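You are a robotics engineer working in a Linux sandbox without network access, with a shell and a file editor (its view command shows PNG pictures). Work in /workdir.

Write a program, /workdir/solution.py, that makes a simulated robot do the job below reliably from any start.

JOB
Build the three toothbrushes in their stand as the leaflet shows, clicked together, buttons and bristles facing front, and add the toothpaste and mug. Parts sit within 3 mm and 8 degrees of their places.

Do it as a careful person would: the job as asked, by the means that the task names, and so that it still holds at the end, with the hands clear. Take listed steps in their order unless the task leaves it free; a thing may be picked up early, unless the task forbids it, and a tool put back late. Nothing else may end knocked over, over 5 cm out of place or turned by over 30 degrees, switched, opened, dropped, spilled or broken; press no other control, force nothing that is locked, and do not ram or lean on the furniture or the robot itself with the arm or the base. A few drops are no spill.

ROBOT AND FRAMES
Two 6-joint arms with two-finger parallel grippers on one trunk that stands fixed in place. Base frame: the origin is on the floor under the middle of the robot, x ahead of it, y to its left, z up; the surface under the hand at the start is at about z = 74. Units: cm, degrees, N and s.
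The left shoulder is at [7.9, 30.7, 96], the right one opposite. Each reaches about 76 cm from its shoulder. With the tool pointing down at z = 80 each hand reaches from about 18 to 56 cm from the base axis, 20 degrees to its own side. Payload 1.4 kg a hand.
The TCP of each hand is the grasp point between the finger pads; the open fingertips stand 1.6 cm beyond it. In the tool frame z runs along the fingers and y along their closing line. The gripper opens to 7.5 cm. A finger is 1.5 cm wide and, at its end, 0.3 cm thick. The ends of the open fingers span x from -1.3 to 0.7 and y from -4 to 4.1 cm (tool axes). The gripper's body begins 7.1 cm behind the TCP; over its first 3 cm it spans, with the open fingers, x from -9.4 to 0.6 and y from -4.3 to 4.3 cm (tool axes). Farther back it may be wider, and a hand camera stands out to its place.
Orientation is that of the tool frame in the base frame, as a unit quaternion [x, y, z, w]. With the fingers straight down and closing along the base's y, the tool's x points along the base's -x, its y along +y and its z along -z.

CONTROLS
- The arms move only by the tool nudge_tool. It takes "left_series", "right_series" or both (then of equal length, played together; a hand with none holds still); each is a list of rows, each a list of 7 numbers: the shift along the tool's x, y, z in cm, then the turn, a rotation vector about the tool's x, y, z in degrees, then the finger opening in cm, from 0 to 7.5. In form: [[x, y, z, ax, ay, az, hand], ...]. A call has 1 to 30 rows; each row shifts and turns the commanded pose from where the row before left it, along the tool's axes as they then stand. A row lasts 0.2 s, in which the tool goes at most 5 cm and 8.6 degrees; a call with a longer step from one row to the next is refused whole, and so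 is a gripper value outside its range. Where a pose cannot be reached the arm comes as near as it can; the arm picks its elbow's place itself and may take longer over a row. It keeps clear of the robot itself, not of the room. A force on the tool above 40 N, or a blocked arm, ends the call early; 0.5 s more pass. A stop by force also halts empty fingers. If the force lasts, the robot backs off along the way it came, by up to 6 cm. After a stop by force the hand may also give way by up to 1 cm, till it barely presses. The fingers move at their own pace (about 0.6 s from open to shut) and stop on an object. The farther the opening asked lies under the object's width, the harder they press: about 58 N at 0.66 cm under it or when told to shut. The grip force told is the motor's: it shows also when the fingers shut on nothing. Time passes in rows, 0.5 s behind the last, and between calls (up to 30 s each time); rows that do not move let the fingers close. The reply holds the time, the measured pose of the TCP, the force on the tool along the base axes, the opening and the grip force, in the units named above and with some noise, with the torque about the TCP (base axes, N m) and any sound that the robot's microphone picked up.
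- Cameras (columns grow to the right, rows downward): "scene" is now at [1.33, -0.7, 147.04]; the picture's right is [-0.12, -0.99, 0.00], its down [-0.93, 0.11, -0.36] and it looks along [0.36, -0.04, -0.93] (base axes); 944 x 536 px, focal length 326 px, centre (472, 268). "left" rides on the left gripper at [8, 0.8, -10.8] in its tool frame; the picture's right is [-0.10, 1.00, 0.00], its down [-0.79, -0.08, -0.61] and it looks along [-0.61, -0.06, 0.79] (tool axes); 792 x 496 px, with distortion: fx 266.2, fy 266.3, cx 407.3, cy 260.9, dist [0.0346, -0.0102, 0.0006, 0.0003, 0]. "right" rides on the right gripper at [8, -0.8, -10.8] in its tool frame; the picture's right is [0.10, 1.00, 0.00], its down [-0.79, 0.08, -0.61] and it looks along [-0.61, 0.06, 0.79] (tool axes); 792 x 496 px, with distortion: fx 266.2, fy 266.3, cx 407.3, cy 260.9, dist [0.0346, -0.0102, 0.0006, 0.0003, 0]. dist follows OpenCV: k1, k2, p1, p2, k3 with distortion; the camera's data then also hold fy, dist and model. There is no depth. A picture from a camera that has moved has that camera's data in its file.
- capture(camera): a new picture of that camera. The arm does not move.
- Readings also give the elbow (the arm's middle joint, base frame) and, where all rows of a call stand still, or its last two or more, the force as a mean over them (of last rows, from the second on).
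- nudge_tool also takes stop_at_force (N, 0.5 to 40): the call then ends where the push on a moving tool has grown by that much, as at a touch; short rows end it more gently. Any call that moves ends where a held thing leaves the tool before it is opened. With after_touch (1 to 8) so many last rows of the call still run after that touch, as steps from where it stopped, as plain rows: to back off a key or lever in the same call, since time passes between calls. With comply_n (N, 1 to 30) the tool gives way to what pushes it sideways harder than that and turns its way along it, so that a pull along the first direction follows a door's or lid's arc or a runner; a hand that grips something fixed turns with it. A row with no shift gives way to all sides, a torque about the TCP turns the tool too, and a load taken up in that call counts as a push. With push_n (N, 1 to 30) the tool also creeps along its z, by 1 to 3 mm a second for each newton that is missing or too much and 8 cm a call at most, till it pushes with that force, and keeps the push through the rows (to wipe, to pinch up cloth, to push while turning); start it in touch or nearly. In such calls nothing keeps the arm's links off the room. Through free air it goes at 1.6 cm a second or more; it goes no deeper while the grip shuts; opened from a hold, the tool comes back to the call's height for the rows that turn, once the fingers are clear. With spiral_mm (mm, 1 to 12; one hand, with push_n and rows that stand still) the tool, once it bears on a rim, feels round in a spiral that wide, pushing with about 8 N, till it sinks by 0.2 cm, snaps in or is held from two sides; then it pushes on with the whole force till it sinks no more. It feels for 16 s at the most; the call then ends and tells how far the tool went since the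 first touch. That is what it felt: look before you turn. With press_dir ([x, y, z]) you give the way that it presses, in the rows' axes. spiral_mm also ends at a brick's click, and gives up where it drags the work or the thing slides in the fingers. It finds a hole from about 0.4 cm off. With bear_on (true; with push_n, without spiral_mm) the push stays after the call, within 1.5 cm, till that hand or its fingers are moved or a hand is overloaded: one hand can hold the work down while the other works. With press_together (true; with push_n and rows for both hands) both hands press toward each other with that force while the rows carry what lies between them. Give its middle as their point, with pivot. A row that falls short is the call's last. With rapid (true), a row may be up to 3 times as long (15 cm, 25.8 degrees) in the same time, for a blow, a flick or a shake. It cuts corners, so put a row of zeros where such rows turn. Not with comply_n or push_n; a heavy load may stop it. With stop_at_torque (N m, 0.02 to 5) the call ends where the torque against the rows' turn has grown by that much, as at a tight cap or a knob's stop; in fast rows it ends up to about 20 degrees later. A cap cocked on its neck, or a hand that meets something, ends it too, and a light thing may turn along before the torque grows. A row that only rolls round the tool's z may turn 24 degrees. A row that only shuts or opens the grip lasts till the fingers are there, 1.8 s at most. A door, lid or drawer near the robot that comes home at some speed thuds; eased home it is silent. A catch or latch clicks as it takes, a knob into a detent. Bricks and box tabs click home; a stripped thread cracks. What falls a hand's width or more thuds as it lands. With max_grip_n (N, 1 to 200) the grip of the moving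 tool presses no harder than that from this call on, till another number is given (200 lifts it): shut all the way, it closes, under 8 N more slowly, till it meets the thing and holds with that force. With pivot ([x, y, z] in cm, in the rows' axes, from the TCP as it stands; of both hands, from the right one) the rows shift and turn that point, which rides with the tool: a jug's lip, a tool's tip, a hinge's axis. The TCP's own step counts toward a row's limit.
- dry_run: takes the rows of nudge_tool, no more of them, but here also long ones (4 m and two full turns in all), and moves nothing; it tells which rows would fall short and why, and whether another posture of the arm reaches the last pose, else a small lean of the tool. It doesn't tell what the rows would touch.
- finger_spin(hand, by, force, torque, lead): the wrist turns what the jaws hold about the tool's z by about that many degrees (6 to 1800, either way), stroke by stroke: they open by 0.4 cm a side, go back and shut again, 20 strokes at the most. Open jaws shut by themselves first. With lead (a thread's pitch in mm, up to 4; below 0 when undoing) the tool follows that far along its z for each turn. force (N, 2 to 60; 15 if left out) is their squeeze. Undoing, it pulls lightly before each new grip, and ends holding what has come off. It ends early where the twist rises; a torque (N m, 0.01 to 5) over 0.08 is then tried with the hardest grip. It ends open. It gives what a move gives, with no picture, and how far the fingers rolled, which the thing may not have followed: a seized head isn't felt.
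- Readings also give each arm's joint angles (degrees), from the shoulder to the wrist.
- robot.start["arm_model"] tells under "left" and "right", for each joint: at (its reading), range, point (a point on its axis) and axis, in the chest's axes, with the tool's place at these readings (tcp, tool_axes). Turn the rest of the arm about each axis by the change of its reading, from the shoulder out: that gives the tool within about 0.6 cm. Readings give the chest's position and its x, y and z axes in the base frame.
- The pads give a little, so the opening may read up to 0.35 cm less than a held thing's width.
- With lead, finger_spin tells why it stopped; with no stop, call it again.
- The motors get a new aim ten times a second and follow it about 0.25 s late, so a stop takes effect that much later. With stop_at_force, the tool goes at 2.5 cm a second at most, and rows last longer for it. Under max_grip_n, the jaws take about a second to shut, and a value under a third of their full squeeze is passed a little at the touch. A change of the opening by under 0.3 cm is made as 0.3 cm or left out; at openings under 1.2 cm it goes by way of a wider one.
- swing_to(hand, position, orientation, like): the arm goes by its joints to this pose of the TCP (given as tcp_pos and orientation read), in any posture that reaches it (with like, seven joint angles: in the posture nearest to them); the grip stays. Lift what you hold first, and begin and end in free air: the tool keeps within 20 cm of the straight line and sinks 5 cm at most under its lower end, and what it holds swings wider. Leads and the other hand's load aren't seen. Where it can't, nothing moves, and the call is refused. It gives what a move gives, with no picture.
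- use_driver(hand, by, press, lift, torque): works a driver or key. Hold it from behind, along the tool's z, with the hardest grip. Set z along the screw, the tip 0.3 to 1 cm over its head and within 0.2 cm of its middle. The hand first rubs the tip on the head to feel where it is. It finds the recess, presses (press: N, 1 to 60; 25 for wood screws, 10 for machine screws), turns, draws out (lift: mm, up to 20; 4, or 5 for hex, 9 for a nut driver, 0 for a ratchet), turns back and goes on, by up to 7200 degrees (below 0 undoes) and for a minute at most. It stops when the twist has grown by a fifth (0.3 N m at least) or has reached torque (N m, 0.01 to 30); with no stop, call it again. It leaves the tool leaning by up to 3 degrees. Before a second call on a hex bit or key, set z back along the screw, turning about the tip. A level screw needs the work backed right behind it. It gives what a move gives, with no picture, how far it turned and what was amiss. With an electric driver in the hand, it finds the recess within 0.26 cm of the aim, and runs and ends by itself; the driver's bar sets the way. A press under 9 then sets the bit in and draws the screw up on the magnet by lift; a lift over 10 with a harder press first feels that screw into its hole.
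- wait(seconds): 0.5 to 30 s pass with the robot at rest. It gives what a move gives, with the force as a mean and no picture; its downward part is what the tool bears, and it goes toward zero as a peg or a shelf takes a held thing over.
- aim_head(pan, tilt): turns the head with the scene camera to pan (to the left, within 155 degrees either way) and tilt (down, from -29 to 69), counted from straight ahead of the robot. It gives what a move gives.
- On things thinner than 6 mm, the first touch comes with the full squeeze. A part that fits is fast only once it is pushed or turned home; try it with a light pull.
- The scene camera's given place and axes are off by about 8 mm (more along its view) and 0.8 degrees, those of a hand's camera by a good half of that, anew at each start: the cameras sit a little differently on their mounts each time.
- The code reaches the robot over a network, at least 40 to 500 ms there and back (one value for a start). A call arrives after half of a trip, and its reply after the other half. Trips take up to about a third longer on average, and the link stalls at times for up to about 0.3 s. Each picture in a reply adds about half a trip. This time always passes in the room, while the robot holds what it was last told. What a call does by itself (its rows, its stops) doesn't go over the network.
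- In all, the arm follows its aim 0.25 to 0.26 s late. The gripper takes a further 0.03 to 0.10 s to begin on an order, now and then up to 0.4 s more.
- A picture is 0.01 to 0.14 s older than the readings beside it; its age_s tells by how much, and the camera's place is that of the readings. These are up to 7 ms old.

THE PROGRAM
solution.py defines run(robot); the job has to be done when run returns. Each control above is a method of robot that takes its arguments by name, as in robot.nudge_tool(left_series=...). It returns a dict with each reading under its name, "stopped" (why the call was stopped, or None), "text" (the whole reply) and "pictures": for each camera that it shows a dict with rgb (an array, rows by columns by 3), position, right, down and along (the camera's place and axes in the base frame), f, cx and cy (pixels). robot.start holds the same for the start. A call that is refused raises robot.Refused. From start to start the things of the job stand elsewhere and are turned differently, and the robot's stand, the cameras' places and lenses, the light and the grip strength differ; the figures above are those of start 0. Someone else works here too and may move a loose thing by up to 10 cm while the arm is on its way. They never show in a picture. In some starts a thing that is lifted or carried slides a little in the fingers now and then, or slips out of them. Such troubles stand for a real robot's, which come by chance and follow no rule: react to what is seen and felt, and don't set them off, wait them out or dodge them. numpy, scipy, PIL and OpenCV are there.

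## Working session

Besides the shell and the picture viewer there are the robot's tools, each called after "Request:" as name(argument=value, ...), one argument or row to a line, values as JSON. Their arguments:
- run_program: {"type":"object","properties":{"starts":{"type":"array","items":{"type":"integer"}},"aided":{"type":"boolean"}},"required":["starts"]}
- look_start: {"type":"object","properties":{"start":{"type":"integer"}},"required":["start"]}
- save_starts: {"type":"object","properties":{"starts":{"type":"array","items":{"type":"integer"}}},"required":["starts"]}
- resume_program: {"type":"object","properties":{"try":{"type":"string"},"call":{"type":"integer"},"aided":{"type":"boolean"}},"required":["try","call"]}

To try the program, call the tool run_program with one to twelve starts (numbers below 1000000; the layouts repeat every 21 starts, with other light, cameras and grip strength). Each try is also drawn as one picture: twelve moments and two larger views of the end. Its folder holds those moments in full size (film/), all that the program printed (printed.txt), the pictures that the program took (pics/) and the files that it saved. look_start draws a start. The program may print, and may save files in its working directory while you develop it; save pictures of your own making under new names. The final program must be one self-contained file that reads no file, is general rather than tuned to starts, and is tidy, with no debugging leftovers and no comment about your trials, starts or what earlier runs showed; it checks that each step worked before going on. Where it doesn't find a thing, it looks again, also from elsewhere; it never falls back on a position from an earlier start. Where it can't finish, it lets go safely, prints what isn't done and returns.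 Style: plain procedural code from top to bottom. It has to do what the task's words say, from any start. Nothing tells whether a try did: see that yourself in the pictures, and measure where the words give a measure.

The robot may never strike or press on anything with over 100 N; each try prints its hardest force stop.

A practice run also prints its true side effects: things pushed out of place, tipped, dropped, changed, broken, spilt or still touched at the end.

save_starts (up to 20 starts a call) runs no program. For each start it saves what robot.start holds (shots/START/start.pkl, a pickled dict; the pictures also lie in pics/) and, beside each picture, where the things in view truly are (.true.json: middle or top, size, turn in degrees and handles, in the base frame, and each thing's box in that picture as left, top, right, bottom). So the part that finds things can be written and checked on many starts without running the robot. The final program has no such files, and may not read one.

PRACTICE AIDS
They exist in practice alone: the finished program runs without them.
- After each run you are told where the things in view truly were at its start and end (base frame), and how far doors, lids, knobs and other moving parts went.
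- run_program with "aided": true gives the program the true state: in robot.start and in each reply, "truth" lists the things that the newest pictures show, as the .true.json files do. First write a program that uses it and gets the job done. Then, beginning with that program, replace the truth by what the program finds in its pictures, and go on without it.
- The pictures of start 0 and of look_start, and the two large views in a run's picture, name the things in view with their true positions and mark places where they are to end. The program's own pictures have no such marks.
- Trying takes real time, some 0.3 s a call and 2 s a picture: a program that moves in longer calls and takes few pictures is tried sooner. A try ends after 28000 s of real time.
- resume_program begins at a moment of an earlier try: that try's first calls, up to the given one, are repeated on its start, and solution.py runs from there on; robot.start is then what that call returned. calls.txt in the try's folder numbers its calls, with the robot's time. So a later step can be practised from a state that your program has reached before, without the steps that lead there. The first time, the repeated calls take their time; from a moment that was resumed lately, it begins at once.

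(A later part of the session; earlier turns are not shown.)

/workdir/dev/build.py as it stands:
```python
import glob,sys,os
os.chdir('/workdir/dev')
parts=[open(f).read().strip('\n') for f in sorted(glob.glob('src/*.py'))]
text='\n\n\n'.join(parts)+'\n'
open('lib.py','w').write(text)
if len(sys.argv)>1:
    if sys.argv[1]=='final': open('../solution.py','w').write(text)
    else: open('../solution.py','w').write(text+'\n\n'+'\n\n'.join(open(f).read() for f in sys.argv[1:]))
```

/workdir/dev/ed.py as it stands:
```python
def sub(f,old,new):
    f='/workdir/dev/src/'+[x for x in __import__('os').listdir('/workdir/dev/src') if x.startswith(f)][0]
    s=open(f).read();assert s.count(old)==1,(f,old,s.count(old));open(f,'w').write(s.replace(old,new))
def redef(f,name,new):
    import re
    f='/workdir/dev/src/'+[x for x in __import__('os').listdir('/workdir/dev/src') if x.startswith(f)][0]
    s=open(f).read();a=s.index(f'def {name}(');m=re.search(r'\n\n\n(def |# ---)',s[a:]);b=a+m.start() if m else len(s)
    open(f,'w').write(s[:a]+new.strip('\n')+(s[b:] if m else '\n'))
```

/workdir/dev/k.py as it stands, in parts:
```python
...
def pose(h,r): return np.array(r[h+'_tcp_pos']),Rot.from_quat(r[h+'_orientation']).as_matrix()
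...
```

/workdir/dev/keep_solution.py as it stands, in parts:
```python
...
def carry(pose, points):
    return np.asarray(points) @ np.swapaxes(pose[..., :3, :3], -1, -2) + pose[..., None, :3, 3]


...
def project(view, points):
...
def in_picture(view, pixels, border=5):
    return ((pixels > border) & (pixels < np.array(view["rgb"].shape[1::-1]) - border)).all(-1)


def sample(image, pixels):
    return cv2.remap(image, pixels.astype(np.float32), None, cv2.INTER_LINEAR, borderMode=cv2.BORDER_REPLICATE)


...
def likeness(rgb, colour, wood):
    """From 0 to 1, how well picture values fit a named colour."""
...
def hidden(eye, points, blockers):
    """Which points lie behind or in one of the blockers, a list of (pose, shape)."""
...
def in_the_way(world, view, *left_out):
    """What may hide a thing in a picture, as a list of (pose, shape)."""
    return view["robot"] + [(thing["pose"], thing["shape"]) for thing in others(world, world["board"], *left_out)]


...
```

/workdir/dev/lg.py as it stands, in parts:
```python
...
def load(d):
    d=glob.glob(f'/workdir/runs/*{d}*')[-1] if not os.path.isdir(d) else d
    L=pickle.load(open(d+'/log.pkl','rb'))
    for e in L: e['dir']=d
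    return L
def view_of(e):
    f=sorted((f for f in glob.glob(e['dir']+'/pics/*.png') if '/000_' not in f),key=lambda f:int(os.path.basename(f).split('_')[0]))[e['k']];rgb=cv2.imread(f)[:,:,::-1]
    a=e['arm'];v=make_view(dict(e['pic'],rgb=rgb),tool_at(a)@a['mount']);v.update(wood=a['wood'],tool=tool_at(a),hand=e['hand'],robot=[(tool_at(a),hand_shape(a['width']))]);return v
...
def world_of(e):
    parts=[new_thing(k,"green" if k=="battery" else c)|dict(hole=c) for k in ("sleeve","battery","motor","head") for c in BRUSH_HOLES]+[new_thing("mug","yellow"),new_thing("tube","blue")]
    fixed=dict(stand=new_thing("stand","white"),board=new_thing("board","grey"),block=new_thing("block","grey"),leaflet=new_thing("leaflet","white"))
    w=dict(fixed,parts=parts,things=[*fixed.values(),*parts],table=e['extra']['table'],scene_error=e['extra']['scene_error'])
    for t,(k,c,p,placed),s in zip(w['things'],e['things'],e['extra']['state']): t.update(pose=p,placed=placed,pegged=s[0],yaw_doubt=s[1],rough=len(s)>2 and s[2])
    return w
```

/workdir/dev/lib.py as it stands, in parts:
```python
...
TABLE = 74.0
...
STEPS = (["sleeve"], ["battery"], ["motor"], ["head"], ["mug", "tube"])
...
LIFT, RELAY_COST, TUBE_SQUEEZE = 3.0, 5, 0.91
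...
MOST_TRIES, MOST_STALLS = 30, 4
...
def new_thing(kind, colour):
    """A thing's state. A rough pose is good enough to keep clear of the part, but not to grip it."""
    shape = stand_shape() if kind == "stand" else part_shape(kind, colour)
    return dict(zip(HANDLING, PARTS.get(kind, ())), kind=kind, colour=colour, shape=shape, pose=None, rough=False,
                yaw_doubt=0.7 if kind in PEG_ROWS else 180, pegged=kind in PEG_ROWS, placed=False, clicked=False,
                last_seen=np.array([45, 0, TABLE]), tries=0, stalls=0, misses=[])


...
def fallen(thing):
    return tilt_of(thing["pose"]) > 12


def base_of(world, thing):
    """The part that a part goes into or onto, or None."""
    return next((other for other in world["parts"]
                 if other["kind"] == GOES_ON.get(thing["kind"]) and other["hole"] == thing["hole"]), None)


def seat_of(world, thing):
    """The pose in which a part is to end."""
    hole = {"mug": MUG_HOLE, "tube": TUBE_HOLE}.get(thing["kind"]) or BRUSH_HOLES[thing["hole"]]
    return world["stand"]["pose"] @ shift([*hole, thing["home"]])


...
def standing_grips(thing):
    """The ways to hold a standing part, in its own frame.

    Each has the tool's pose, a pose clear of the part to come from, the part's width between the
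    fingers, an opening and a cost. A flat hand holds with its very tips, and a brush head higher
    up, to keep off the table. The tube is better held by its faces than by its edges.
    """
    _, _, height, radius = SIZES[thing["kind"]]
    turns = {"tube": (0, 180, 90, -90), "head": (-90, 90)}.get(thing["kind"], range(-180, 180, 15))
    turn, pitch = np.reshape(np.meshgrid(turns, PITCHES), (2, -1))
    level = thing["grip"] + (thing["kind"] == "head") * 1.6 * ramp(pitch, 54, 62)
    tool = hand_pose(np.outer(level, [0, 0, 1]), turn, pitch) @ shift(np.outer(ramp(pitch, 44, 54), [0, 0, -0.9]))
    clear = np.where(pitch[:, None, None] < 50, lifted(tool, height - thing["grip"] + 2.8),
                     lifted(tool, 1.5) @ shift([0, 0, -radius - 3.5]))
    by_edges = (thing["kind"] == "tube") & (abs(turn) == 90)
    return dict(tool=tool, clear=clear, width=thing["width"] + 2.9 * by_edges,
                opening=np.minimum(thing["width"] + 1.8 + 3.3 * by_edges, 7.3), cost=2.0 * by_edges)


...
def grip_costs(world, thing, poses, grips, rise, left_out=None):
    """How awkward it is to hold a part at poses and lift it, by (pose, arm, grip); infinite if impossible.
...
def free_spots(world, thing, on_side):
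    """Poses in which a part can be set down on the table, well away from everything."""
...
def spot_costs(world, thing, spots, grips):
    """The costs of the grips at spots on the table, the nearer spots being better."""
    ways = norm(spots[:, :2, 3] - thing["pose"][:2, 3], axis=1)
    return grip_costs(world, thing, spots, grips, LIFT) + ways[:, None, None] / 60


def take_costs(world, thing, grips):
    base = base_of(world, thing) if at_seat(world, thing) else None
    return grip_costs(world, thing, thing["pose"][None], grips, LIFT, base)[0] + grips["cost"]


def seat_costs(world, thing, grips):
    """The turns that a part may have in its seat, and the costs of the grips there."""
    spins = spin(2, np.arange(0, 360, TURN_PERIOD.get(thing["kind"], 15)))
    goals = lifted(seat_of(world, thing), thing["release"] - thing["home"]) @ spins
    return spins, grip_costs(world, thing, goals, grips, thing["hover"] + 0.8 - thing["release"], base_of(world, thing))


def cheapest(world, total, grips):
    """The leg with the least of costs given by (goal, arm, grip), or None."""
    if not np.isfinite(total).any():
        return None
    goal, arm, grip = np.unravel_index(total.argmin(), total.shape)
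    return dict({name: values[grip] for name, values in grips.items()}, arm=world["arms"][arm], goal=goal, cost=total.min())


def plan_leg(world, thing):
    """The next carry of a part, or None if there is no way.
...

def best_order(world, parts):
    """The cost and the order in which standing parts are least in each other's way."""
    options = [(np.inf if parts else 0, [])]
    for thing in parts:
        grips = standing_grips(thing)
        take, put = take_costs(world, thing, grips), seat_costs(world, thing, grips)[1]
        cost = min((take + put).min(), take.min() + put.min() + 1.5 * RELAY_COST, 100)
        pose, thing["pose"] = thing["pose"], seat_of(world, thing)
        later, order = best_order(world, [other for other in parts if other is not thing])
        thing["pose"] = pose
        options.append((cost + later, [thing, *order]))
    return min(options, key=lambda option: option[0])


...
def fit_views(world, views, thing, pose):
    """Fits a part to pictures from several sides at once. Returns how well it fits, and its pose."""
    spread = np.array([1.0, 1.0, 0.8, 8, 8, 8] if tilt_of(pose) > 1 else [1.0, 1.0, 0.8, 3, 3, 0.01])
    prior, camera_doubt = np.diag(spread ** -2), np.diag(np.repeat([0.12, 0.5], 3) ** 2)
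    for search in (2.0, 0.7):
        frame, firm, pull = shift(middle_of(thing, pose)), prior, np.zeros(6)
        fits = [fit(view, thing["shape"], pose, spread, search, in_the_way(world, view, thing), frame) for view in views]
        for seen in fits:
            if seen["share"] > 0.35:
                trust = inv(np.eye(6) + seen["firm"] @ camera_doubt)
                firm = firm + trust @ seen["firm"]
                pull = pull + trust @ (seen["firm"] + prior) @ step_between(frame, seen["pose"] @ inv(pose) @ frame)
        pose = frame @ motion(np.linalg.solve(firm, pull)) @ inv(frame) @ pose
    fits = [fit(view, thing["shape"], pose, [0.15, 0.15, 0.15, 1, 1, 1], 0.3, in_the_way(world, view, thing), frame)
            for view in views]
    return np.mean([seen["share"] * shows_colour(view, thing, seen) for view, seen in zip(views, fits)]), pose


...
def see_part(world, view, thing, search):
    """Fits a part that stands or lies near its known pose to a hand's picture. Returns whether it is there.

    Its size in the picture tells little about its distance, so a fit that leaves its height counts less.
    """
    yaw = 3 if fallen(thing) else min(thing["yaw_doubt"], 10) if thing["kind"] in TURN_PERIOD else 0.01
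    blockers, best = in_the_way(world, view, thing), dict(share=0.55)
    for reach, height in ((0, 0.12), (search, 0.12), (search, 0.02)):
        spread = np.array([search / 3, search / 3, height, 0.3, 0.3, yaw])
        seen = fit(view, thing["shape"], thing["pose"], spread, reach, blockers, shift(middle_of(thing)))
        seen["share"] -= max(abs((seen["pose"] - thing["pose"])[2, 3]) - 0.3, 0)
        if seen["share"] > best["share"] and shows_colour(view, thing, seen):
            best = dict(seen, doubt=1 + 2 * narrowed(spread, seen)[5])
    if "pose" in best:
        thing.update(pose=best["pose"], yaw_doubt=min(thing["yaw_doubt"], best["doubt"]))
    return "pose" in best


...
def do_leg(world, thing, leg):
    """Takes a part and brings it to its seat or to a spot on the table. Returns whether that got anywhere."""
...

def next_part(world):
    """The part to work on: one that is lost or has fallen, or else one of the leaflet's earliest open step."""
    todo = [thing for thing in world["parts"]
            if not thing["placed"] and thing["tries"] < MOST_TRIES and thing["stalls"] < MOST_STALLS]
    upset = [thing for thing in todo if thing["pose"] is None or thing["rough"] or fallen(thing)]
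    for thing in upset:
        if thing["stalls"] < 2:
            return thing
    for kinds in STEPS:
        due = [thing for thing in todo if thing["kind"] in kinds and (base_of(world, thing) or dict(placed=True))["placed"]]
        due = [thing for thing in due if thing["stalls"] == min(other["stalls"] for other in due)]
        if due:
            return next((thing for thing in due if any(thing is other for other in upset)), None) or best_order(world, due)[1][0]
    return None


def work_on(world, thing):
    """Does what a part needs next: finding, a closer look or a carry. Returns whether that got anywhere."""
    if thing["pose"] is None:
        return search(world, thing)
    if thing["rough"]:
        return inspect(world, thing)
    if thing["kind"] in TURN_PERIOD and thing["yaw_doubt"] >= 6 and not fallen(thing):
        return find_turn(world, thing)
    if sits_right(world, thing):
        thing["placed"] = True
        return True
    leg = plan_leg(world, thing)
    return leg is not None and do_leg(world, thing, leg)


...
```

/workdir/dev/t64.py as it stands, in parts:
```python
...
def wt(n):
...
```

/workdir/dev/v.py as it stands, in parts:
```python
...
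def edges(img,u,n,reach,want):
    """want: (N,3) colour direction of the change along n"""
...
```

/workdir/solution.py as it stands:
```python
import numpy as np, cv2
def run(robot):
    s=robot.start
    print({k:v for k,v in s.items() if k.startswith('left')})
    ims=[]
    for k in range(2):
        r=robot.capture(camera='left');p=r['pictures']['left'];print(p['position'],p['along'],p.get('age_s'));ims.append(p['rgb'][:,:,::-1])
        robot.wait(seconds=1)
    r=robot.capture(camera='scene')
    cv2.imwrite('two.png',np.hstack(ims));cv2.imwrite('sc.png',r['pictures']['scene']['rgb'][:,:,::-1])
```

Request:
resume_program(
  try="029_start86",
  call=58,
  aided=true,
)

```text
start 86: the program ran to its end; ended at 140 s after 5 calls; force stops 0; side effects: none; picture: runs/030_start86/film.png
truly, at the start (base frame, cm): toothbrush stand middle [66.7, -3.9, 75.4], turned -102.0 degrees; battery sleeve middle [41.2, -0.6, 76.4], turned 58.0 degrees; toothbrush battery middle [54.6, -1.7, 76.5], turned 159.0 degrees; battery sleeve middle [50.0, 28.1, 76.4], turned -124.0 degrees; toothbrush battery middle [47.8, 22.1, 76.5], turned 39.0 degrees; battery sleeve middle [46.6, 4.8, 76.4], turned 142.0 degrees; toothbrush battery middle [53.3, 7.2, 76.5], turned -148.0 degrees; toothpaste tube middle [38.7, 35.7, 80.3], turned -140.0 degrees; tooth mug middle [59.6, 20.5, 78.2], turned -93.0 degrees; motor unit middle [49.7, -21.8, 80.0], turned -108.0 degrees; brush head middle [40.9, -25.8, 78.5], turned -108.0 degrees; motor unit middle [47.7, -28.0, 80.0], turned -108.0 degrees; brush head middle [44.9, -13.4, 78.5], turned -108.0 degrees; motor unit middle [51.8, -15.7, 80.0], turned -108.0 degrees; brush head middle [42.9, -19.6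, 78.5], turned -108.0 degrees; cell block middle [41.0, 12.0, 74.9], turned -90.0 degrees
truly, at the end (base frame, cm): toothbrush stand middle [66.7, -3.8, 75.4], turned -102.0 degrees; battery sleeve middle [41.2, -0.6, 76.4], turned 58.0 degrees; toothbrush battery middle [54.6, -1.7, 76.5], turned 159.0 degrees; battery sleeve middle [68.5, 3.2, 77.2], turned -176.0 degrees; toothbrush battery middle [47.8, 22.1, 76.5], turned 39.0 degrees; battery sleeve middle [46.6, 4.8, 76.4], turned 142.0 degrees; toothbrush battery middle [53.3, 7.2, 76.5], turned -148.0 degrees; tooth mug middle [59.6, 20.5, 78.2], turned -93.0 degrees; motor unit middle [49.7, -21.8, 80.0], turned -108.0 degrees; brush head middle [40.9, -25.8, 78.5], turned -108.0 degrees; motor unit middle [47.7, -28.0, 80.0], turned -108.0 degrees; brush head middle [44.9, -13.4, 78.5], turned -108.0 degrees; motor unit middle [51.8, -15.7, 80.0], turned -108.0 degrees; brush head middle [42.9, -19.6, 78.5], turned -108.0 degrees; leaflet middle [88.2, -2.9, 87.3], turned -91.0 degrees; cell block middle [41.0, 12.0, 74.9], turned -90.0 degrees
{'left_tcp_pos': [66.99, 4.43, 84.35], 'left_orientation': [0.337, 0.834, -0.149, 0.41], 'left_wrist_force': [4.8, -1.9, -0.1], 'left_torque': [0.04, 0.03, 0.04], 'left_grip_width': 4.23, 'left_grip_force': 0.0, 'left_joint angles': [19.4, 65.1, 0.0, 48.3, 17.2, 72.4, -16.5], 'left_elbow': [30.48, 21.41, 107.1], "left joints allow a turn about the tool's z of": [100.0, -130.0]}
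[57.75 14.13 84.81] [ 0.6856 -0.7278 -0.016 ] 0.016
[57.7  14.13 84.66] [ 0.6854 -0.728  -0.0169] 0.034
```

View /workdir/runs/030_start86/two.png

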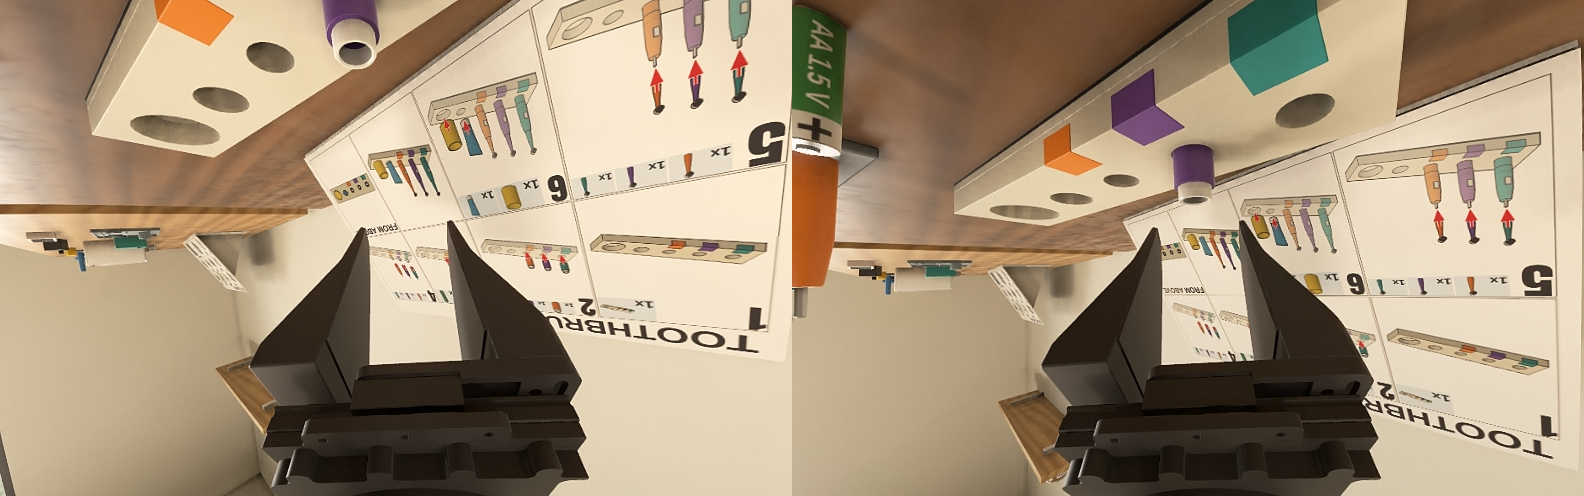

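```bash
cd /workdir/dev; cp keep_solution.py ../solution.py; cat dv.py | head -30; cat > t72.py <<'E'
from lg import *
def new(world, view, thing, pose):
    own = [piece for piece in thing["shape"] if piece["colour"] == thing["colour"]]
    rest = [piece for piece in thing["shape"] if piece["colour"] != thing["colour"]]
    points = carry(pose, np.concatenate([np.linspace(piece["middle"], piece["points"][::3], 5, endpoint=False).reshape(-1, 3) for piece in own]))
    pixels = project(view, points)
    shown = in_picture(view, pixels) & ~hidden(view["pose"][:3, 3], points, [(pose, rest), *in_the_way(world, view, thing)])
    return (likeness(sample(view["rgb"], pixels[None]), thing["colour"], view["wood"])[0] @ shown)/max(shown.sum(),1), shown.sum()
rows=[]
for d in sorted(glob.glob('/workdir/runs/029*'))+sorted(glob.glob('/workdir/runs/026*')):
    try: L=load(d)
    except Exception: continue
    for e in L:
        fs=[f for f in e['fits'] if f['by']=='see_part' and f['count']]
        if not fs: continue
        w=world_of(e);v=view_of(e);t=w['things'][e['extra']['cur']];f=max(fs,key=lambda f:f['share'])
        rows.append((t['kind'],e['where'],f['share'],*new(w,v,t,f['pose']),d[-11:],e['n']))
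import collections
g=collections.defaultdict(list)
for r in rows: g[r[0],r[1]].append(r)
for k,rs in g.items():
    rs=sorted(rs,key=lambda r:r[3]);print(k,len(rs),[(round(r[2],2),round(r[3],2),int(r[4]),r[5],r[6]) for r in rs[:3]])
E
time python3 t72.py | sed 's/np.float64//g'
```

```text
import pickle,glob,json,sys,time
from lib import *
np.set_printoptions(precision=2,suppress=True,linewidth=220)
def draw(view,results,pad=20,size=330,tag=''):
    px=np.concatenate([r['line']['pixels'] for r in results if 'line' in r]) if any('line' in r for r in results) else np.array([[300,200],[500,300]])
    c=(px.min(0)+px.max(0))/2;half=(px.max(0)-px.min(0)).max()/2+pad;k=size/2/half
    g=(np.stack(np.meshgrid(np.arange(size),np.arange(size)),-1)-size/2)/k+c
    im=np.ascontiguousarray(cv2.remap(view['rgb'],g.astype(np.float32),None,cv2.INTER_CUBIC).clip(0,255).astype(np.uint8)[:,:,::-1])
    for r in results:
        if 'line' not in r: continue
        for u,f in zip(r['line']['pixels'],r['found']): cv2.circle(im,tuple((((u-c)*k+size/2)*16).astype(int)),12,(0,255,0) if f else (0,0,255),-1,cv2.LINE_AA,4)
    cv2.putText(im,tag,(3,13),0,.45,(255,255,0),1);return im
def sheet(ims,cols=6,name='a.png'):
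    ims=list(ims)
    while len(ims)%cols: ims.append(np.zeros_like(ims[0]))
    cv2.imwrite('/workdir/dev/'+name,np.vstack([np.hstack(ims[i:i+cols]) for i in range(0,len(ims),cols)]))
KIND={'battery sleeve':'sleeve','toothbrush battery':'battery','motor unit':'motor','brush head':'head','toothpaste tube':'tube','tooth mug':'mug','peg board':'board','cell block':'block','toothbrush stand':'stand'}
def tpose(t): return upright([*t['centre'][:2],t['foot_top_z'][0]],t['yaw'])
('sleeve', 'reach_for') 70 [((0.93), (0.83), 175, '029_start81', 42), ((0.94), (0.94), 190, '029_start84', 84), ((0.86), (0.94), 164, '029_start81', 44)]
('sleeve', 'see_home') 30 [((0.24), (0.02), 47, '029_start86', 59), ((0.84), (0.61), 36, '029_start84', 102), ((0.78), (0.78), 39, '029_start87', 103)]
('battery', 'reach_for') 67 [((0.9), (0.69), 195, '029_start85', 126), ((0.88), (0.8), 198, '029_start85', 128), ((0.87), (0.87), 188, '029_start85', 106)]
('motor', 'reach_for') 72 [((0.94), (0.33), 269, '029_start84', 228), ((0.87), (0.69), 270, '029_start84', 230), ((0.88), (0.8), 243, '029_start82', 216)]
('head', 'reach_for') 90 [((0.93), (0.32), 335, '029_start84', 272), ((0.95), (0.38), 335, '029_start84', 276), ((0.94), (0.41), 335, '029_start84', 270)]
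('mug', 'reach_for') 23 [((0.89), (0.82), 200, '029_start82', 335), ((0.95), (0.9), 200, '029_start82', 333), ((0.97), (0.99), 200, '029_start83', 315)]
('mug', 'see_home') 10 [((0.84), (0.98), 119, '029_start75', 400), ((0.78), (0.99), 115, '029_start78', 425), ((0.89), (1.0), 146, '029_start82', 353)]
('tube', 'reach_for') 33 [((0.91), (0.61), 540, '029_start86', 417), ((0.97), (0.62), 540, '029_start86', 419), ((0.89), (0.65), 540, '029_start87', 403)]
('tube', 'see_home') 9 [((0.78), (0.64), 537, '029_start87', 423), ((0.73), (0.79), 540, '029_start82', 330), ((0.87), (0.85), 540, '029_start78', 399)]
real	0m52.077s
user	0m51.305s
sys	0m0.472s
```

```bash
cd /workdir/runs; for k in motor head tube; do echo -n "$k: "; grep -h "^FINAL $k" 02[4-9]*/notes.txt | grep True | grep -o ' y-\?[0-9]*$' | tr -d ' y' | sort -n | uniq -c | awk '{printf "%s:%s ",$2,$1}'; echo; done; grep "^FINAL" 02[4-9]*/notes.txt | grep -E ' y-?([5-9]|[1-9][0-9]+)$' | cut -c1-150; cat ../dev/ed.py; cat ../dev/t64.py
```

```text
motor: -4:1 -3:8 -2:13 -1:19 0:9 1:3 2:3 14:1 
head: -4:1 -3:1 -2:5 -1:13 0:25 1:7 2:1 3:2 19:1 
tube: -4:3 -3:1 -2:1 -1:2 0:7 1:3 2:1 
024_start68/notes.txt:FINAL motor.t False |true [  8.37 -46.31  -4.  ] z74.8 t0 y-15
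024_start68/notes.txt:FINAL motor.p False |true [  8.15 -40.01  -4.  ] z74.8 t0 y-15
024_start68/notes.txt:FINAL motor.o False |true [  7.93 -33.71  -4.  ] z74.8 t0 y-15
024_start68/notes.txt:FINAL head.t False |true [  1.27 -44.61 -12.5 ] z74.8 t0 y-15
024_start68/notes.txt:FINAL head.p False |true [  1.05 -38.31 -12.5 ] z74.8 t0 y-15
024_start68/notes.txt:FINAL head.o False |true [  0.83 -32.01 -12.5 ] z74.8 t0 y-15
024_start71/notes.txt:FINAL motor.t False |true [  0.37 -37.11  -4.  ] z74.8 t0 y35
024_start71/notes.txt:FINAL motor.p False |true [  0.15 -30.81  -4.  ] z74.8 t0 y35
024_start71/notes.txt:FINAL motor.o False |true [ -0.07 -24.51  -4.  ] z74.8 t0 y35
024_start71/notes.txt:FINAL head.t False |true [ -5.43 -41.41 -12.5 ] z74.8 t0 y35
024_start71/notes.txt:FINAL head.p False |true [ -5.65 -35.11 -12.5 ] z74.8 t0 y35
024_start71/notes.txt:FINAL head.o False |true [ -5.87 -28.81 -12.5 ] z74.8 t0 y35
024_start71/notes.txt:FINAL tube.b False |true [ 1.11 28.18 -0.8 ] z74.0 t0 y25
026_start78/notes.txt:FINAL tube.b False |true [ 0.2 -1.9  1. ] z75.3 t25 y19
026_start81/notes.txt:FINAL motor.t False |true [-1.14 -6.23  0.  ] z78.8 t0 y14
026_start81/notes.txt:FINAL motor.p True |true [-0.04 -0.02  0.  ] z78.8 t0 y14
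026_start81/notes.txt:FINAL head.t False |true [-1.34 -6.23  0.1 ] z87.3 t0 y19
026_start81/notes.txt:FINAL head.p True |true [-0.24 -0.02  0.1 ] z87.3 t0 y19
026_start81/notes.txt:FINAL tube.b False |true [-9.06  7.69 -5.8 ] z72.5 t95 y63
029_start83/notes.txt:FINAL tube.b False |true [12.88 16.41 -0.8 ] z74.0 t0 y-85
def sub(f,old,new):
    f='/workdir/dev/src/'+[x for x in __import__('os').listdir('/workdir/dev/src') if x.startswith(f)][0]
    s=open(f).read();assert s.count(old)==1,(f,old,s.count(old));open(f,'w').write(s.replace(old,new))
def redef(f,name,new):
    import re
    f='/workdir/dev/src/'+[x for x in __import__('os').listdir('/workdir/dev/src') if x.startswith(f)][0]
    s=open(f).read();a=s.index(f'def {name}(');m=re.search(r'\n\n\n(def |# ---)',s[a:]);b=a+m.start() if m else len(s)
    open(f,'w').write(s[:a]+new.strip('\n')+(s[b:] if m else '\n'))
from lg import *
import json,time
NAMES={'sleeve':'battery sleeve','battery':'toothbrush battery','motor':'motor unit','head':'brush head','tube':'toothpaste tube','mug':'tooth mug'}
L0=load('026_start74')
def wt(n):
    T=[]
    for c in ('scene','left','right'):
        for t in json.load(open(f'/workdir/shots/{n}/pics/000_{c}.true.json'))['things']:
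            if not any(u['name']==t['name'] and norm(np.subtract(u['centre'],t['centre']))<1 for u in T): T.append(t)
    w=world_of(L0[-1]);w['arms']=[dict([x for x in L0 if x['hand']==h][-1]['arm'],ready=True,load=None,model=np.zeros(18)) for h in SIDE]
    w['block']['pose']=None
    for k,name in (('stand','toothbrush stand'),('board','peg board')):
        t=[t for t in T if t['name']==name];w[k]['pose']=upright([*t[0]['centre'][:2],74],t[0]['yaw']) if t else None
    w['leaflet']['pose']=None
    for kind in NAMES:
        c=[t for t in T if t['name']==NAMES[kind]]
        for i,p in enumerate(p for p in w['parts'] if p['kind']==kind):
            p.update(placed=False,rough=False,pose=upright([*c[i]['centre'][:2],c[i]['foot_top_z'][0]],c[i]['yaw']) if i<len(c) else None,pegged=kind in PEG_ROWS,yaw_doubt=1)
    if w['board']['pose'] is not None:
        m=[p for p in w['parts'] if p['kind']=='motor' and p['pose'] is not None]
        if m and min(norm((q-m[0]['pose'])[:2,3]) for q in pegs_of(w['board']['pose'],'motor'))>1: w['board']['pose']=w['board']['pose']@spin(2,180)
    return w
def gap(w,t,l,pose):
    a=l['arm'];return clearance(a,joints_for(a,(pose@l['tool'])[None]),hand_balls(l['opening']),others(w,t,base_of(w,t))).min()
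if __name__=='__main__':
  for n in range(21):
    w=wt(n);s=f"{n:2d} {yaw_of(w['stand']['pose']):4.0f}";t0=time.time();worst=0;relays=0
    for kinds in STEPS:
        due=[p for p in w['parts'] if p['kind'] in kinds and p['pose'] is not None]
        while due:
            t=best_order(w,due)[1][0];due=[p for p in due if p is not t]
            for i in range(4):
                l=plan_leg(w,t)
                if l is None: s+=f" {t['kind']}:NONE";break
                if l['to_seat']: break
                t['pose']=l['goal'];relays+=1
            if l and l['to_seat']:
                G=seat_of(w,t)@l['goal'];P=G@l['tool']
                if t['kind'] in('mug','tube') or l['cost']>7: s+=f" | {t['kind']} {l['arm']['hand'][0]} c{l['cost']:.1f} p{np.degrees(np.arcsin(-P[2,0])):.0f} h{wrap(yaw_of(P@FINGERS_DOWN)-yaw_of(w['stand']['pose'])):.0f} g{gap(w,t,l,lifted(G,t['release']-t['home'])):.1f}"
            t.update(pose=seat_of(w,t),placed=True)
        for p in w['parts']:
            if p['kind'] in kinds: p.update(pose=seat_of(w,p),placed=True)
    print(s,'relays',relays,flush=True)
```

```bash
cd /workdir/dev; cp -r src src_029; cat > e1.py <<'E'
from ed import *
redef('75','shows_colour','''
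def shows_colour(world, view, thing, pose):
    """Whether a picture has a part's colour where that would be in view with the part at a pose."""
    own = [piece for piece in thing["shape"] if piece["colour"] == thing["colour"]]
    rest = [piece for piece in thing["shape"] if piece["colour"] != thing["colour"]]
    points = np.concatenate([np.linspace(piece["middle"], piece["points"][::3], 5, endpoint=False) for piece in own], 1)
    points = carry(pose, points.reshape(-1, 3))
    pixels, blockers = project(view, points), [(pose, rest), *in_the_way(world, view, thing)]
    shown = in_picture(view, pixels) & ~hidden(view["pose"][:3, 3], points, blockers)
    return likeness(sample(view["rgb"], pixels[None]), thing["colour"], view["wood"])[0] @ shown > 0.2 * shown.sum()
''')
sub('75','shows_colour(view, thing, seen) for view, seen in zip(views, fits)]), pose','shows_colour(world, view, thing, pose) for view, seen in zip(views, fits)]), pose')
sub('75','and shows_colour(view, thing, seen):','and shows_colour(world, view, thing, seen["pose"]):')
sub('61','''up, to keep off the table. The tube is better held by its faces than by its edges.''','''up, to keep off the table. Held by its edges, the tube swings too easily to be seated well.''')
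sub('61','''    return dict(tool=tool, clear=clear, width=thing["width"] + 2.9 * by_edges,
                opening=np.minimum(thing["width"] + 1.8 + 3.3 * by_edges, 7.3), cost=2.0 * by_edges)''','''    return dict(tool=tool, clear=clear, width=thing["width"] + 2.9 * by_edges, cost=2.0 * by_edges,
                opening=np.minimum(thing["width"] + 1.8 + 3.3 * by_edges, 7.3), seat_cost=10.0 * by_edges)''')
sub('61','''    return spins, grip_costs(world, thing, goals, grips, thing["hover"] + 0.8 - thing["release"], base_of(world, thing))''','''    costs = grip_costs(world, thing, goals, grips, thing["hover"] + 0.8 - thing["release"], base_of(world, thing))
    return spins, costs + grips["seat_cost"]''')
sub('61','''def best_order(world, parts):''','''def plan_early_leg(world, thing):
    """A carry to a free spot for a part that the finished brushes would hem in, or None."""
    built = dict(world, things=[dict(other, pose=seat_of(world, other)) if "hole" in other else other
                                for other in world["things"]])
    grips = standing_grips(thing)
    take = take_costs(world, thing, grips)
    if take_costs(built, thing, grips).min() <= take.min() + RELAY_COST:
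        return None
    spots, onward = free_spots(world, thing, False), seat_costs(built, thing, grips)[1].min(0) + grips["cost"]
    stay = (grip_costs(built, thing, spots, grips, LIFT) + onward).min((1, 2), keepdims=True)
    leg = cheapest(world, take + spot_costs(world, thing, spots, grips) + stay, grips)
    return leg and dict(leg, to_seat=False, goal=spots[leg["goal"]])


def best_order(world, parts):''')
sub('50','''last_seen=np.array([45, 0, TABLE]), tries=0, stalls=0, misses=[])''','''reachable=kind not in STEPS[-1], last_seen=np.array([45, 0, TABLE]), tries=0, stalls=0, misses=[])''')
redef('90','next_part','''
def is_due(world, thing):
    """Whether the parts that come before this one in its brush are in place."""
    return all(other["placed"] for other in world["parts"]
               if other.get("hole") == thing.get("hole") and other["home"] < thing["home"])


def next_part(world):
    """The part to work on: one that is lost or has fallen, or else one of the leaflet's earliest open step.

    Before the brushes grow tall, the parts of the last step are made sure to stay within reach.
    """
    todo = [thing for thing in world["parts"]
            if not thing["placed"] and thing["tries"] < MOST_TRIES and thing["stalls"] < MOST_STALLS]
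    upset = [thing for thing in todo if thing["pose"] is None or thing["rough"] or fallen(thing)]
    for thing in upset:
        if thing["stalls"] < 2:
            return thing
    for kinds in STEPS:
        for thing in todo:
            if "motor" in kinds and not thing["reachable"] and thing["stalls"] < 2:
                return thing
        due = [thing for thing in todo if thing["kind"] in kinds and is_due(world, thing)]
        due = [thing for thing in due if thing["stalls"] == min(other["stalls"] for other in due)]
        if due:
            return next((thing for thing in due if any(thing is other for other in upset)), None) or best_order(world, due)[1][0]
    return None
''')
sub('90','''    leg = plan_leg(world, thing)
    return leg is not None''','''    if not thing["reachable"] and not fallen(thing):
        leg = plan_early_leg(world, thing)
        thing["reachable"] = leg is None or thing["stalls"] > 1
        return thing["reachable"] or do_leg(world, thing, leg)
    leg = plan_leg(world, thing)
    return leg is not None''')
E
python3 e1.py && python3 build.py && cat > t73.py <<'E'
from t64 import *
for n in map(int,sys.argv[1:]):
    w=wt(n);t0=time.time();s=f"{n:2d}"
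    for p in w['parts']:
        if p['kind'] in('sleeve','battery'): p.update(pose=seat_of(w,p),placed=True)
    for t in w['parts'][-2:]:
        if t['pose'] is None: continue
        for i in range(3):
            l=plan_early_leg(w,t)
            if l is None: break
            s+=f" EARLY {t['kind']} {t['pose'][:2,3]}->{l['goal'][:2,3]} c{l['cost']:.1f}";t['pose']=l['goal']
    for p in w['parts'][:-2]: p.update(pose=seat_of(w,p),placed=True)
    due=[p for p in w['parts'][-2:] if p['pose'] is not None]
    while due:
        t=best_order(w,due)[1][0];due=[p for p in due if p is not t]
        for i in range(4):
            l=plan_leg(w,t)
            if l is None: s+=f" {t['kind']}:NONE";break
            s+=f" | {t['kind']} {l['arm']['hand'][0]} c{l['cost']:.1f} w{l['width']:.1f}"+('' if l['to_seat'] else ' relay')
            if l['to_seat']: break
            t['pose']=l['goal']
        t.update(pose=seat_of(w,t),placed=True)
    print(s,f"{time.time()-t0:.0f}s",flush=True)
E
nproc; (python3 t73.py 0 1 2 3 4 5 6 > o1 & python3 t73.py 7 8 9 10 11 12 13 > o2 & python3 t73.py 14 15 16 17 18 19 20 > o3; wait); cat o1 o2 o3
```

```text
2
 0 | tube l c6.4 w1.3 relay | tube r c0.3 w1.3 | mug r c0.6 w5.6 9s
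 1 | mug l c0.5 w5.6 | tube l c8.2 w1.3 relay | tube r c2.0 w1.3 8s
 2 | mug l c6.2 w5.6 relay | mug r c0.7 w5.6 | tube l c20.6 w1.3 relay | tube r c15.3 w4.2 47s
 3 | mug l c0.7 w5.6 | tube l c8.5 w1.3 relay | tube r c2.4 w1.3 6s
 4 | tube l c0.8 w1.3 | mug l c0.3 w5.6 2s
 5 | mug l c0.7 w5.6 | tube l c12.4 w1.3 relay | tube r c2.3 w1.3 7s
 6 | mug l c3.0 w5.6 | tube l c15.7 w4.2 1s
 7 | tube l c0.7 w1.3 | mug l c0.2 w5.6 5s
 8 | tube l c8.1 w1.3 relay | tube r c2.0 w1.3 | mug l c3.1 w5.6 10s
 9 | tube l c6.5 w1.3 relay | tube r c0.3 w1.3 | mug l c0.2 w5.6 9s
10 | mug l c0.8 w5.6 | tube l c9.5 w1.3 relay | tube r c2.5 w1.3 8s
11 | tube l c0.5 w1.3 | mug l c0.3 w5.6 4s
12 | tube l c6.4 w1.3 relay | tube r c0.5 w1.3 | mug l c0.1 w5.6 12s
13 | tube l c0.5 w1.3 | mug l c0.1 w5.6 5s
14 | mug l c0.3 w5.6 | tube l c16.2 w4.2 3s
15 | tube l c6.8 w1.3 relay | tube r c0.6 w1.3 | mug l c0.1 w5.6 13s
16 | tube l c6.9 w1.3 relay | tube r c0.6 w1.3 | mug l c0.0 w5.6 12s
17 | mug l c1.5 w5.6 | tube l c15.1 w4.2 1s
18 | tube r c1.6 w1.3 | mug r c2.7 w5.6 4s
19 | tube r c2.2 w1.3 | mug r c5.6 w5.6 31s
20 EARLY tube [62.9  4.6]->[38. 12.] c3.1 | tube r c1.0 w1.3 | mug r c2.6 w5.6 9s
```

```bash
cd /workdir/runs; for s in 77 86 85; do echo "--- $s"; awk '/^== tube/{f=1} /^== [^t]/{f=0} /^FINAL/{f=0} f' 029_start$s/notes.txt | grep -v "^  route\|grip\|^  see" | sed 's/\( [01]\.[0-9][0-9]\)\{10\} foot/ .. foot/' | cut -c1-150 | head -34; done
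```

```text
--- 77
== tube.b left head 77 pitch 50 cost 6.2   call 337
  load 344 w 4.24 0.87 .. foot [ 0.08  0.08 -0.1 ] rot [ 0.42 -0.4   0.04] |true [ 0.07 -0.2  -0.09] z76.1 t1 y1
  load 348 w 4.22 0.80 .. foot [ 0.04 -0.   -0.03] rot [ 0.04 -0.15  0.11] |true [-0.05 -0.06  0.07] z78.8 t1 y1
  seat 1.00 base [ 0.04 -0.01] foot [-0.15  0.17  1.91]
  load 350 w 4.22 0.84 .. foot [ 0.1  -0.01 -0.09] rot [-0.02 -0.42  0.27] |true [-0.18 -0.07  0.17] z77.7 t1 y1
  seat 1.00 base [0.09 0.04] foot [ 0.06 -0.02  0.71]
  SINK 352 1.5 aim [-0.02 -0.01 -0.28] from [ 0.04 -0.02  0.93] end [ 0.01  0.05 -0.31] 
  SINK 353 1.5 aim [-0.02 -0.01 -0.61] from [ 0.01  0.05 -0.31] end [ 0.11 -0.2  -0.36] 
  SINK 355 1.5 aim [-0.19 -0.01 -0.28] from [-0.28  0.    0.73] end [-0.28  0.08 -0.35] 
  SINK 356 1.5 aim [-0.19 -0.01 -0.65] from [-0.28  0.08 -0.35] end [-0.1  -0.23 -0.36] 
  SINK 358 1.5 aim [ 0.15 -0.01 -0.28] from [0.24 0.07 0.72] end [ 0.15  0.15 -0.4 ] 
  SINK 359 1.5 aim [ 0.15 -0.01 -0.7 ] from [ 0.15  0.15 -0.4 ] end [ 0.24 -0.09 -0.45] 
  SINK 361 1.5 aim [-0.07  0.14 -0.28] from [0.   0.08 0.84] end [-0.07  0.11 -0.37] 
  SINK 362 1.5 aim [-0.07  0.14 -0.67] from [-0.07  0.11 -0.37] end [ 0.13  0.16 -0.42] 
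  SINK 364 1.5 aim [-0.07 -0.16 -0.28] from [-0.02 -0.17  0.78] end [-0.24 -0.19 -0.36] 
  SINK 365 1.5 aim [-0.07 -0.16 -0.66] from [-0.24 -0.19 -0.36] end [ 0.11 -0.34 -0.36] 
  load 367 w 4.22 0.38 .. foot [-2.5   0.    0.21] rot [ 0.1  13.32 -0.02] |true [-0.13 -0.14  0.29] z78.8 t11 y1
  seat 1.00 base [0.11 0.09] foot [ 0.47 -2.46  2.04]
  load 369 w 4.22 0.79 .. foot [ 0.09 -0.01 -0.02] rot [-0.02 -0.12  0.04] |true [-0.2  -0.2   0.27] z77.9 t1 y-0
  seat 0.86 base [-0.2   0.12] foot [0.21 0.43 0.7 ]
  SINK 371 1.5 aim [-0.12  0.13 -0.22] from [-0.15 -0.02  0.95] end [-0.22  0.1  -0.31] 
  SINK 372 1.5 aim [-0.11  0.13 -0.61] from [-0.22  0.1  -0.31] end [ 0.05 -0.05 -0.39] 
  SINK 374 1.5 aim [-0.46  0.12 -0.22] from [-0.55  0.12  1.03] end [-0.27  0.15 -0.  ] 
  SINK 376 1.5 aim [ 0.22  0.13 -0.22] from [0.27 0.23 0.85] end [0.5  0.05 0.05] 
  SINK 378 1.5 aim [-0.34  0.3  -0.22] from [-0.36  0.2   0.87] end [-0.18  0.18  0.01] 
  SINK 380 1.5 aim [-0.33 -0.04 -0.22] from [-0.39 -0.04  0.71] end [-0.22 -0.    0.03] 
  load 382 w 4.18 0.66 .. foot [-1.16 -0.16 -0.46] rot [-0.63  4.91 -0.08] |true [-0.58 -0.31  0.41] z78.5 t4 y-1
  seat 1.00 base [-0.   0.2] foot [ 0.35 -1.34  1.41]
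  load 384 w 4.18 0.88 .. foot [-0.02 -0.02  0.01] rot [-0.07 -0.03 -0.12] |true [-0.54 -0.28  0.38] z77.8 t1 y0
  seat 0.00 None
  FOLLOW STAND [0. 0. 0. 0. 0. 0.]
  seat 0.00 None
  PUT ASIDE
  ROUTE 384 3.5 top 19.9 gaps [-0.2  -0.2   1.08]
--- 86
== tube.b left head 39 pitch 20 cost 11.1  relay [50. 18.] tilt 0 call 394
  load 401 w 1.2 0.91 foot [-0.01 -0.03  0.  ] rot [-0.16  0.1   0.79] |true [ 0.54 -0.15 -0.  ] z76.5 t1 y1
  load 406 w 1.2 0.86 .. foot [ 0.02 -0.   -0.01] rot [ 0.01 -0.07  0.44] |true [0.48 0.21 0.08] z75.9 t0 y0
  SINK 408 short [0.24 0.07 0.21]
  END True placed False
== tube.b right head 60 pitch 50 cost 5.3   call 411
  load 422 w 4.26 0.96 foot [-0.21 -0.06 -0.23] rot [-0.3   0.6  -0.07] |true [ 0.36  0.05 -0.28] z75.6 t2 y0
  load 427 w 4.26 0.91 foot [ 0.06 -0.   -0.06] rot [ 0.01 -0.2  -0.03] |true [ 0.28  0.19 -0.11] z78.5 t1 y1
  seat 0.94 base [-0.2  -0.24] foot [-0.26  0.2   1.67]
  load 429 w 4.26 0.93 foot [ 0.04  0.   -0.02] rot [-0.   -0.1  -0.16] |true [ 0.2   0.27 -0.11] z77.5 t1 y1
  seat 0.94 base [-0.15 -0.32] foot [ 0.1 -0.   0.7]
  SINK 431 1.5 aim [-0.19 -0.33 -0.08] from [-0.24 -0.31  0.95] end [-0.89 -0.59 -1.06] 
  SINK 432 1.5 aim [-0.2  -0.32 -1.36] from [-0.89 -0.59 -1.06] end [-0.72 -0.44 -2.01] 
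  SINK 433 0.5 aim [-0.37 -0.36 -1.88] from [-0.72 -0.44 -2.01] end [-0.44 -0.46 -1.95] 
  home 436
  END True placed True
real 1076 cpu 62
--- 85
== tube.b left head -57 pitch 50 cost 5.8   call 364
  load 371 w 4.18 0.93 foot [ 0.07 -0.06 -0.06] rot [-0.23 -0.27 -0.1 ] |true [ 0.14 -0.07  0.04] z75.9 t2 y-2
  load 376 w 4.18 0.87 .. foot [ 0.05 -0.01 -0.05] rot [-0.02 -0.07  0.14] |true [-0.27  0.04  0.03] z78.9 t1 y-2
  seat 1.00 base [0.16 0.02] foot [ 0.05 -0.05  1.95]
  load 378 w 4.18 0.88 .. foot [ 0.01  0.   -0.01] rot [0.02 0.09 0.14] |true [-0.23  0.12  0.08] z77.8 t1 y-2
  seat 1.00 base [ 0.13 -0.05] foot [0.11 0.16 0.9 ]
  SINK 380 1.5 aim [ 0.05  0.01 -0.18] from [ 0.12 -0.09  0.94] end [ 0.02 -0.18 -0.18] 
  SINK 381 1.5 aim [ 0.05  0.01 -0.48] from [ 0.02 -0.18 -0.18] end [ 0.14 -0.24 -0.19] 
  SINK 383 1.5 aim [-0.12  0.01 -0.18] from [-0.13  0.05  0.86] end [-0.25 -0.05 -0.23] 
  SINK 384 1.5 aim [-0.12  0.01 -0.53] from [-0.25 -0.05 -0.23] end [ 0.01 -0.2  -0.27] 
  SINK 386 1.5 aim [ 0.22  0.01 -0.18] from [ 0.16 -0.09  0.99] end [ 0.1  -0.15 -0.29] 
  SINK 387 1.5 aim [ 0.22  0.01 -0.59] from [ 0.1  -0.15 -0.29] end [ 0.46 -0.17 -0.33] 
  SINK 389 1.5 aim [-0.    0.16 -0.18] from [0.06 0.25 0.89] end [-0.1   0.17 -0.3 ] 
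  SINK 390 1.5 aim [-0.    0.16 -0.6 ] from [-0.1   0.17 -0.3 ] end [ 0.2  -0.04 -0.28] 
  SINK 392 1.5 aim [-0.   -0.14 -0.18] from [ 0.11 -0.19  1.01] end [ 0.04 -0.08 -0.32] 
  SINK 393 1.5 aim [-0.   -0.14 -0.62] from [ 0.04 -0.08 -0.32] end [ 0.37 -0.32 -0.31] 
  load 395 w 4.16 0.39 .. foot [-2.5   0.02  0.14] rot [ 0.14 13.62 -0.  ] |true [-0.31  0.08  0.19] z78.8 t11 y-2
  seat 1.00 base [0.11 0.05] foot [ 0.39 -2.23  1.98]
  load 397 w 4.16 0.87 .. foot [ 0.11 -0.    0.07] rot [ 0.01 -0.34 -0.23] |true [-0.39  0.01  0.01] z77.8 t2 y-2
  seat 1.00 base [0.06 0.11] foot [0.03 0.2  0.73]
  SINK 399 1.5 aim [-0.04  0.11 -0.07] from [0.03 0.12 1.11] end [-0.05  0.08 -0.18] 
  SINK 400 1.5 aim [-0.04  0.11 -0.48] from [-0.05  0.08 -0.18] end [ 0.18 -0.07 -0.23] 
  SINK 402 1.5 aim [-0.38  0.1  -0.07] from [-0.32  0.12  1.03] end [-0.61  0.2  -0.24] 
  SINK 403 1.5 aim [-0.38  0.1  -0.54] from [-0.61  0.2  -0.24] end [-0.2  -0.12 -0.2 ] 
  SINK 405 1.5 aim [ 0.3   0.11 -0.07] from [0.2  0.02 1.04] end [ 0.21  0.2  -0.29] 
  SINK 406 1.5 aim [ 0.3   0.11 -0.58] from [ 0.21  0.2  -0.29] end [ 0.57 -0.06 -0.34] 
  SINK 408 1.5 aim [-0.26  0.27 -0.07] from [-0.25  0.14  1.08] end [-0.39  0.25 -0.24] 
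  SINK 409 1.5 aim [-0.26  0.27 -0.54] from [-0.39  0.25 -0.24] end [ 0.08  0.1  -0.26] 
  SINK 411 1.5 aim [-0.25 -0.07 -0.07] from [-0.24 -0.02  1.  ] end [-0.31  0.01 -0.21] 
  SINK 412 1.5 aim [-0.25 -0.07 -0.51] from [-0.31  0.01 -0.21] end [ 0.06 -0.2  -0.25] 
  load 414 w 4.16 0.52 .. foot [-2.26  0.05  0.05] rot [ 0.22 11.26 -0.12] |true [-0.51  0.12  0.26] z79.1 t9 y-2
  seat 0.00 None
  FOLLOW STAND [-0.  0.  0.  0.  0.  0.]
  seat 0.00 None
```

```bash
cd /workdir/runs; for d in 02[2-9]*; do [ -f $d/notes.txt ] && awk -v d=$d '/^== /{if(s!="")print d,h,w,s; s="";f=0} /^== tube/&&!/relay/{f=1;h=$3" p"$7} /^FINAL|^real/{f=0} f&&/^  load/{w="w"$4} f&&/^  SINK [0-9]+ 1.5/{n=split($0,a,"end");gsub(/[\[\]]/,"",a[2]);split(a[2],b," ");s=s" "b[3]} END{if(s!="")print d,h,w,s}' $d/notes.txt; done | cut -c1-170 | sort -k4,4
```

```text
024_start68 left p54 w0.86  -0.53
026_start81 right p37 w1.0  -0.35 -0.34 -0.38 -0.3 -0.37 -0.41 -0.35 -0.48 -0.32 -0.29 -0.59 -0.49 -0.59 -0.61 -0.47
029_start82 right p44 w1.06  -0.85 -1.79
026_start79 right p30 w1.08  -1.01
026_start74 left p30 w1.09  -0.23 -0.71
026_start73 right p30 w1.12  -1.02
026_start79 right p30 w1.12  -0.37 -0.38 -0.43 -0.38 -0.35 -0.28 -0.23 -0.38 -0.21 -0.2 -0.47 -0.42 -0.51 -0.44 -0.4
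029_start85 right p30 w1.12  -0.78 -1.66
029_start81 right p37 w1.14  -0.83 -1.8
029_start87 right p30 w1.14  -0.74 -1.73
026_start76 left p30 w1.15  -0.51
029_start78 right p30 w1.16  -0.95 -1.79
023_start66 right p30 w1.19  -0.84 -0.67 -0.69 -0.75
022_start55 left p30 w1.22  -0.79
023_start66 right p30 w1.25  -0.65 -0.59 -0.88
023_start66 right p30 w1.28  -0.79 -0.93 -0.87 -0.97
026_start78 left p10 w1.3  -0.71 -0.73 -0.78 -0.78 -0.76 -0.73 -0.77 -0.81 -0.88 -0.85 -0.79
026_start72 left p20 w4.05  -0.83
029_start87 left p44 w4.14  -0.21 -0.31 -0.26 -0.27 -0.25 -0.38 -0.23 -0.3 -0.28 -0.23 -0.3 -0.27 -0.24 -0.31 -0.4 -0.3 -0.29 -0.35 -0.3 -0.34
029_start85 left p50 w4.16  -0.18 -0.19 -0.23 -0.27 -0.29 -0.33 -0.3 -0.28 -0.32 -0.31 -0.18 -0.23 -0.24 -0.2 -0.29 -0.34 -0.24 -0.26 -0.21 -0.25
029_start77 left p50 w4.18  -0.31 -0.36 -0.35 -0.36 -0.4 -0.45 -0.37 -0.42 -0.36 -0.36 -0.31 -0.39 -0. 0.05 0.01 0.03
026_start75 left p50 w4.19  -0.96
029_start75 left p50 w4.19  -0.21 -0.22 -0.22 -0.24 -0.3 -0.26 -0.22 -0.28 -0.19 -0.27 -0.97 -2.03
029_start84 left p50 w4.2  -1.41
029_start77 right p50 w4.24  -0.92 -1.85
026_start77 left p50 w4.26  -0.25 -0.31 -0.33 -0.47 -0.64
026_start77 right p50 w4.26  -1.
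029_start86 right p50 w4.26  -1.06 -2.01
026_start80 left p54 w4.28  -0.06 -0.13
026_start80 left p54 w4.28  -1.58 0.01 0.07 0.14 0.09 -1.07
023_start66 right p50 w4.29  -0.79 -0.76 -0.78 -0.86 -0.87 -0.8 -0.83 -1.06 -1.26 -1.35
022_start65 right p50 w4.39  -0.46 0.03 -0.01 0.04 -0.1 -0.1 -0.1 -0.14 -0.11 -0.2 -0.17
022_start65 right p54 w4.41  -0.49
022_start56 left p50 w4.46  -0.81
```

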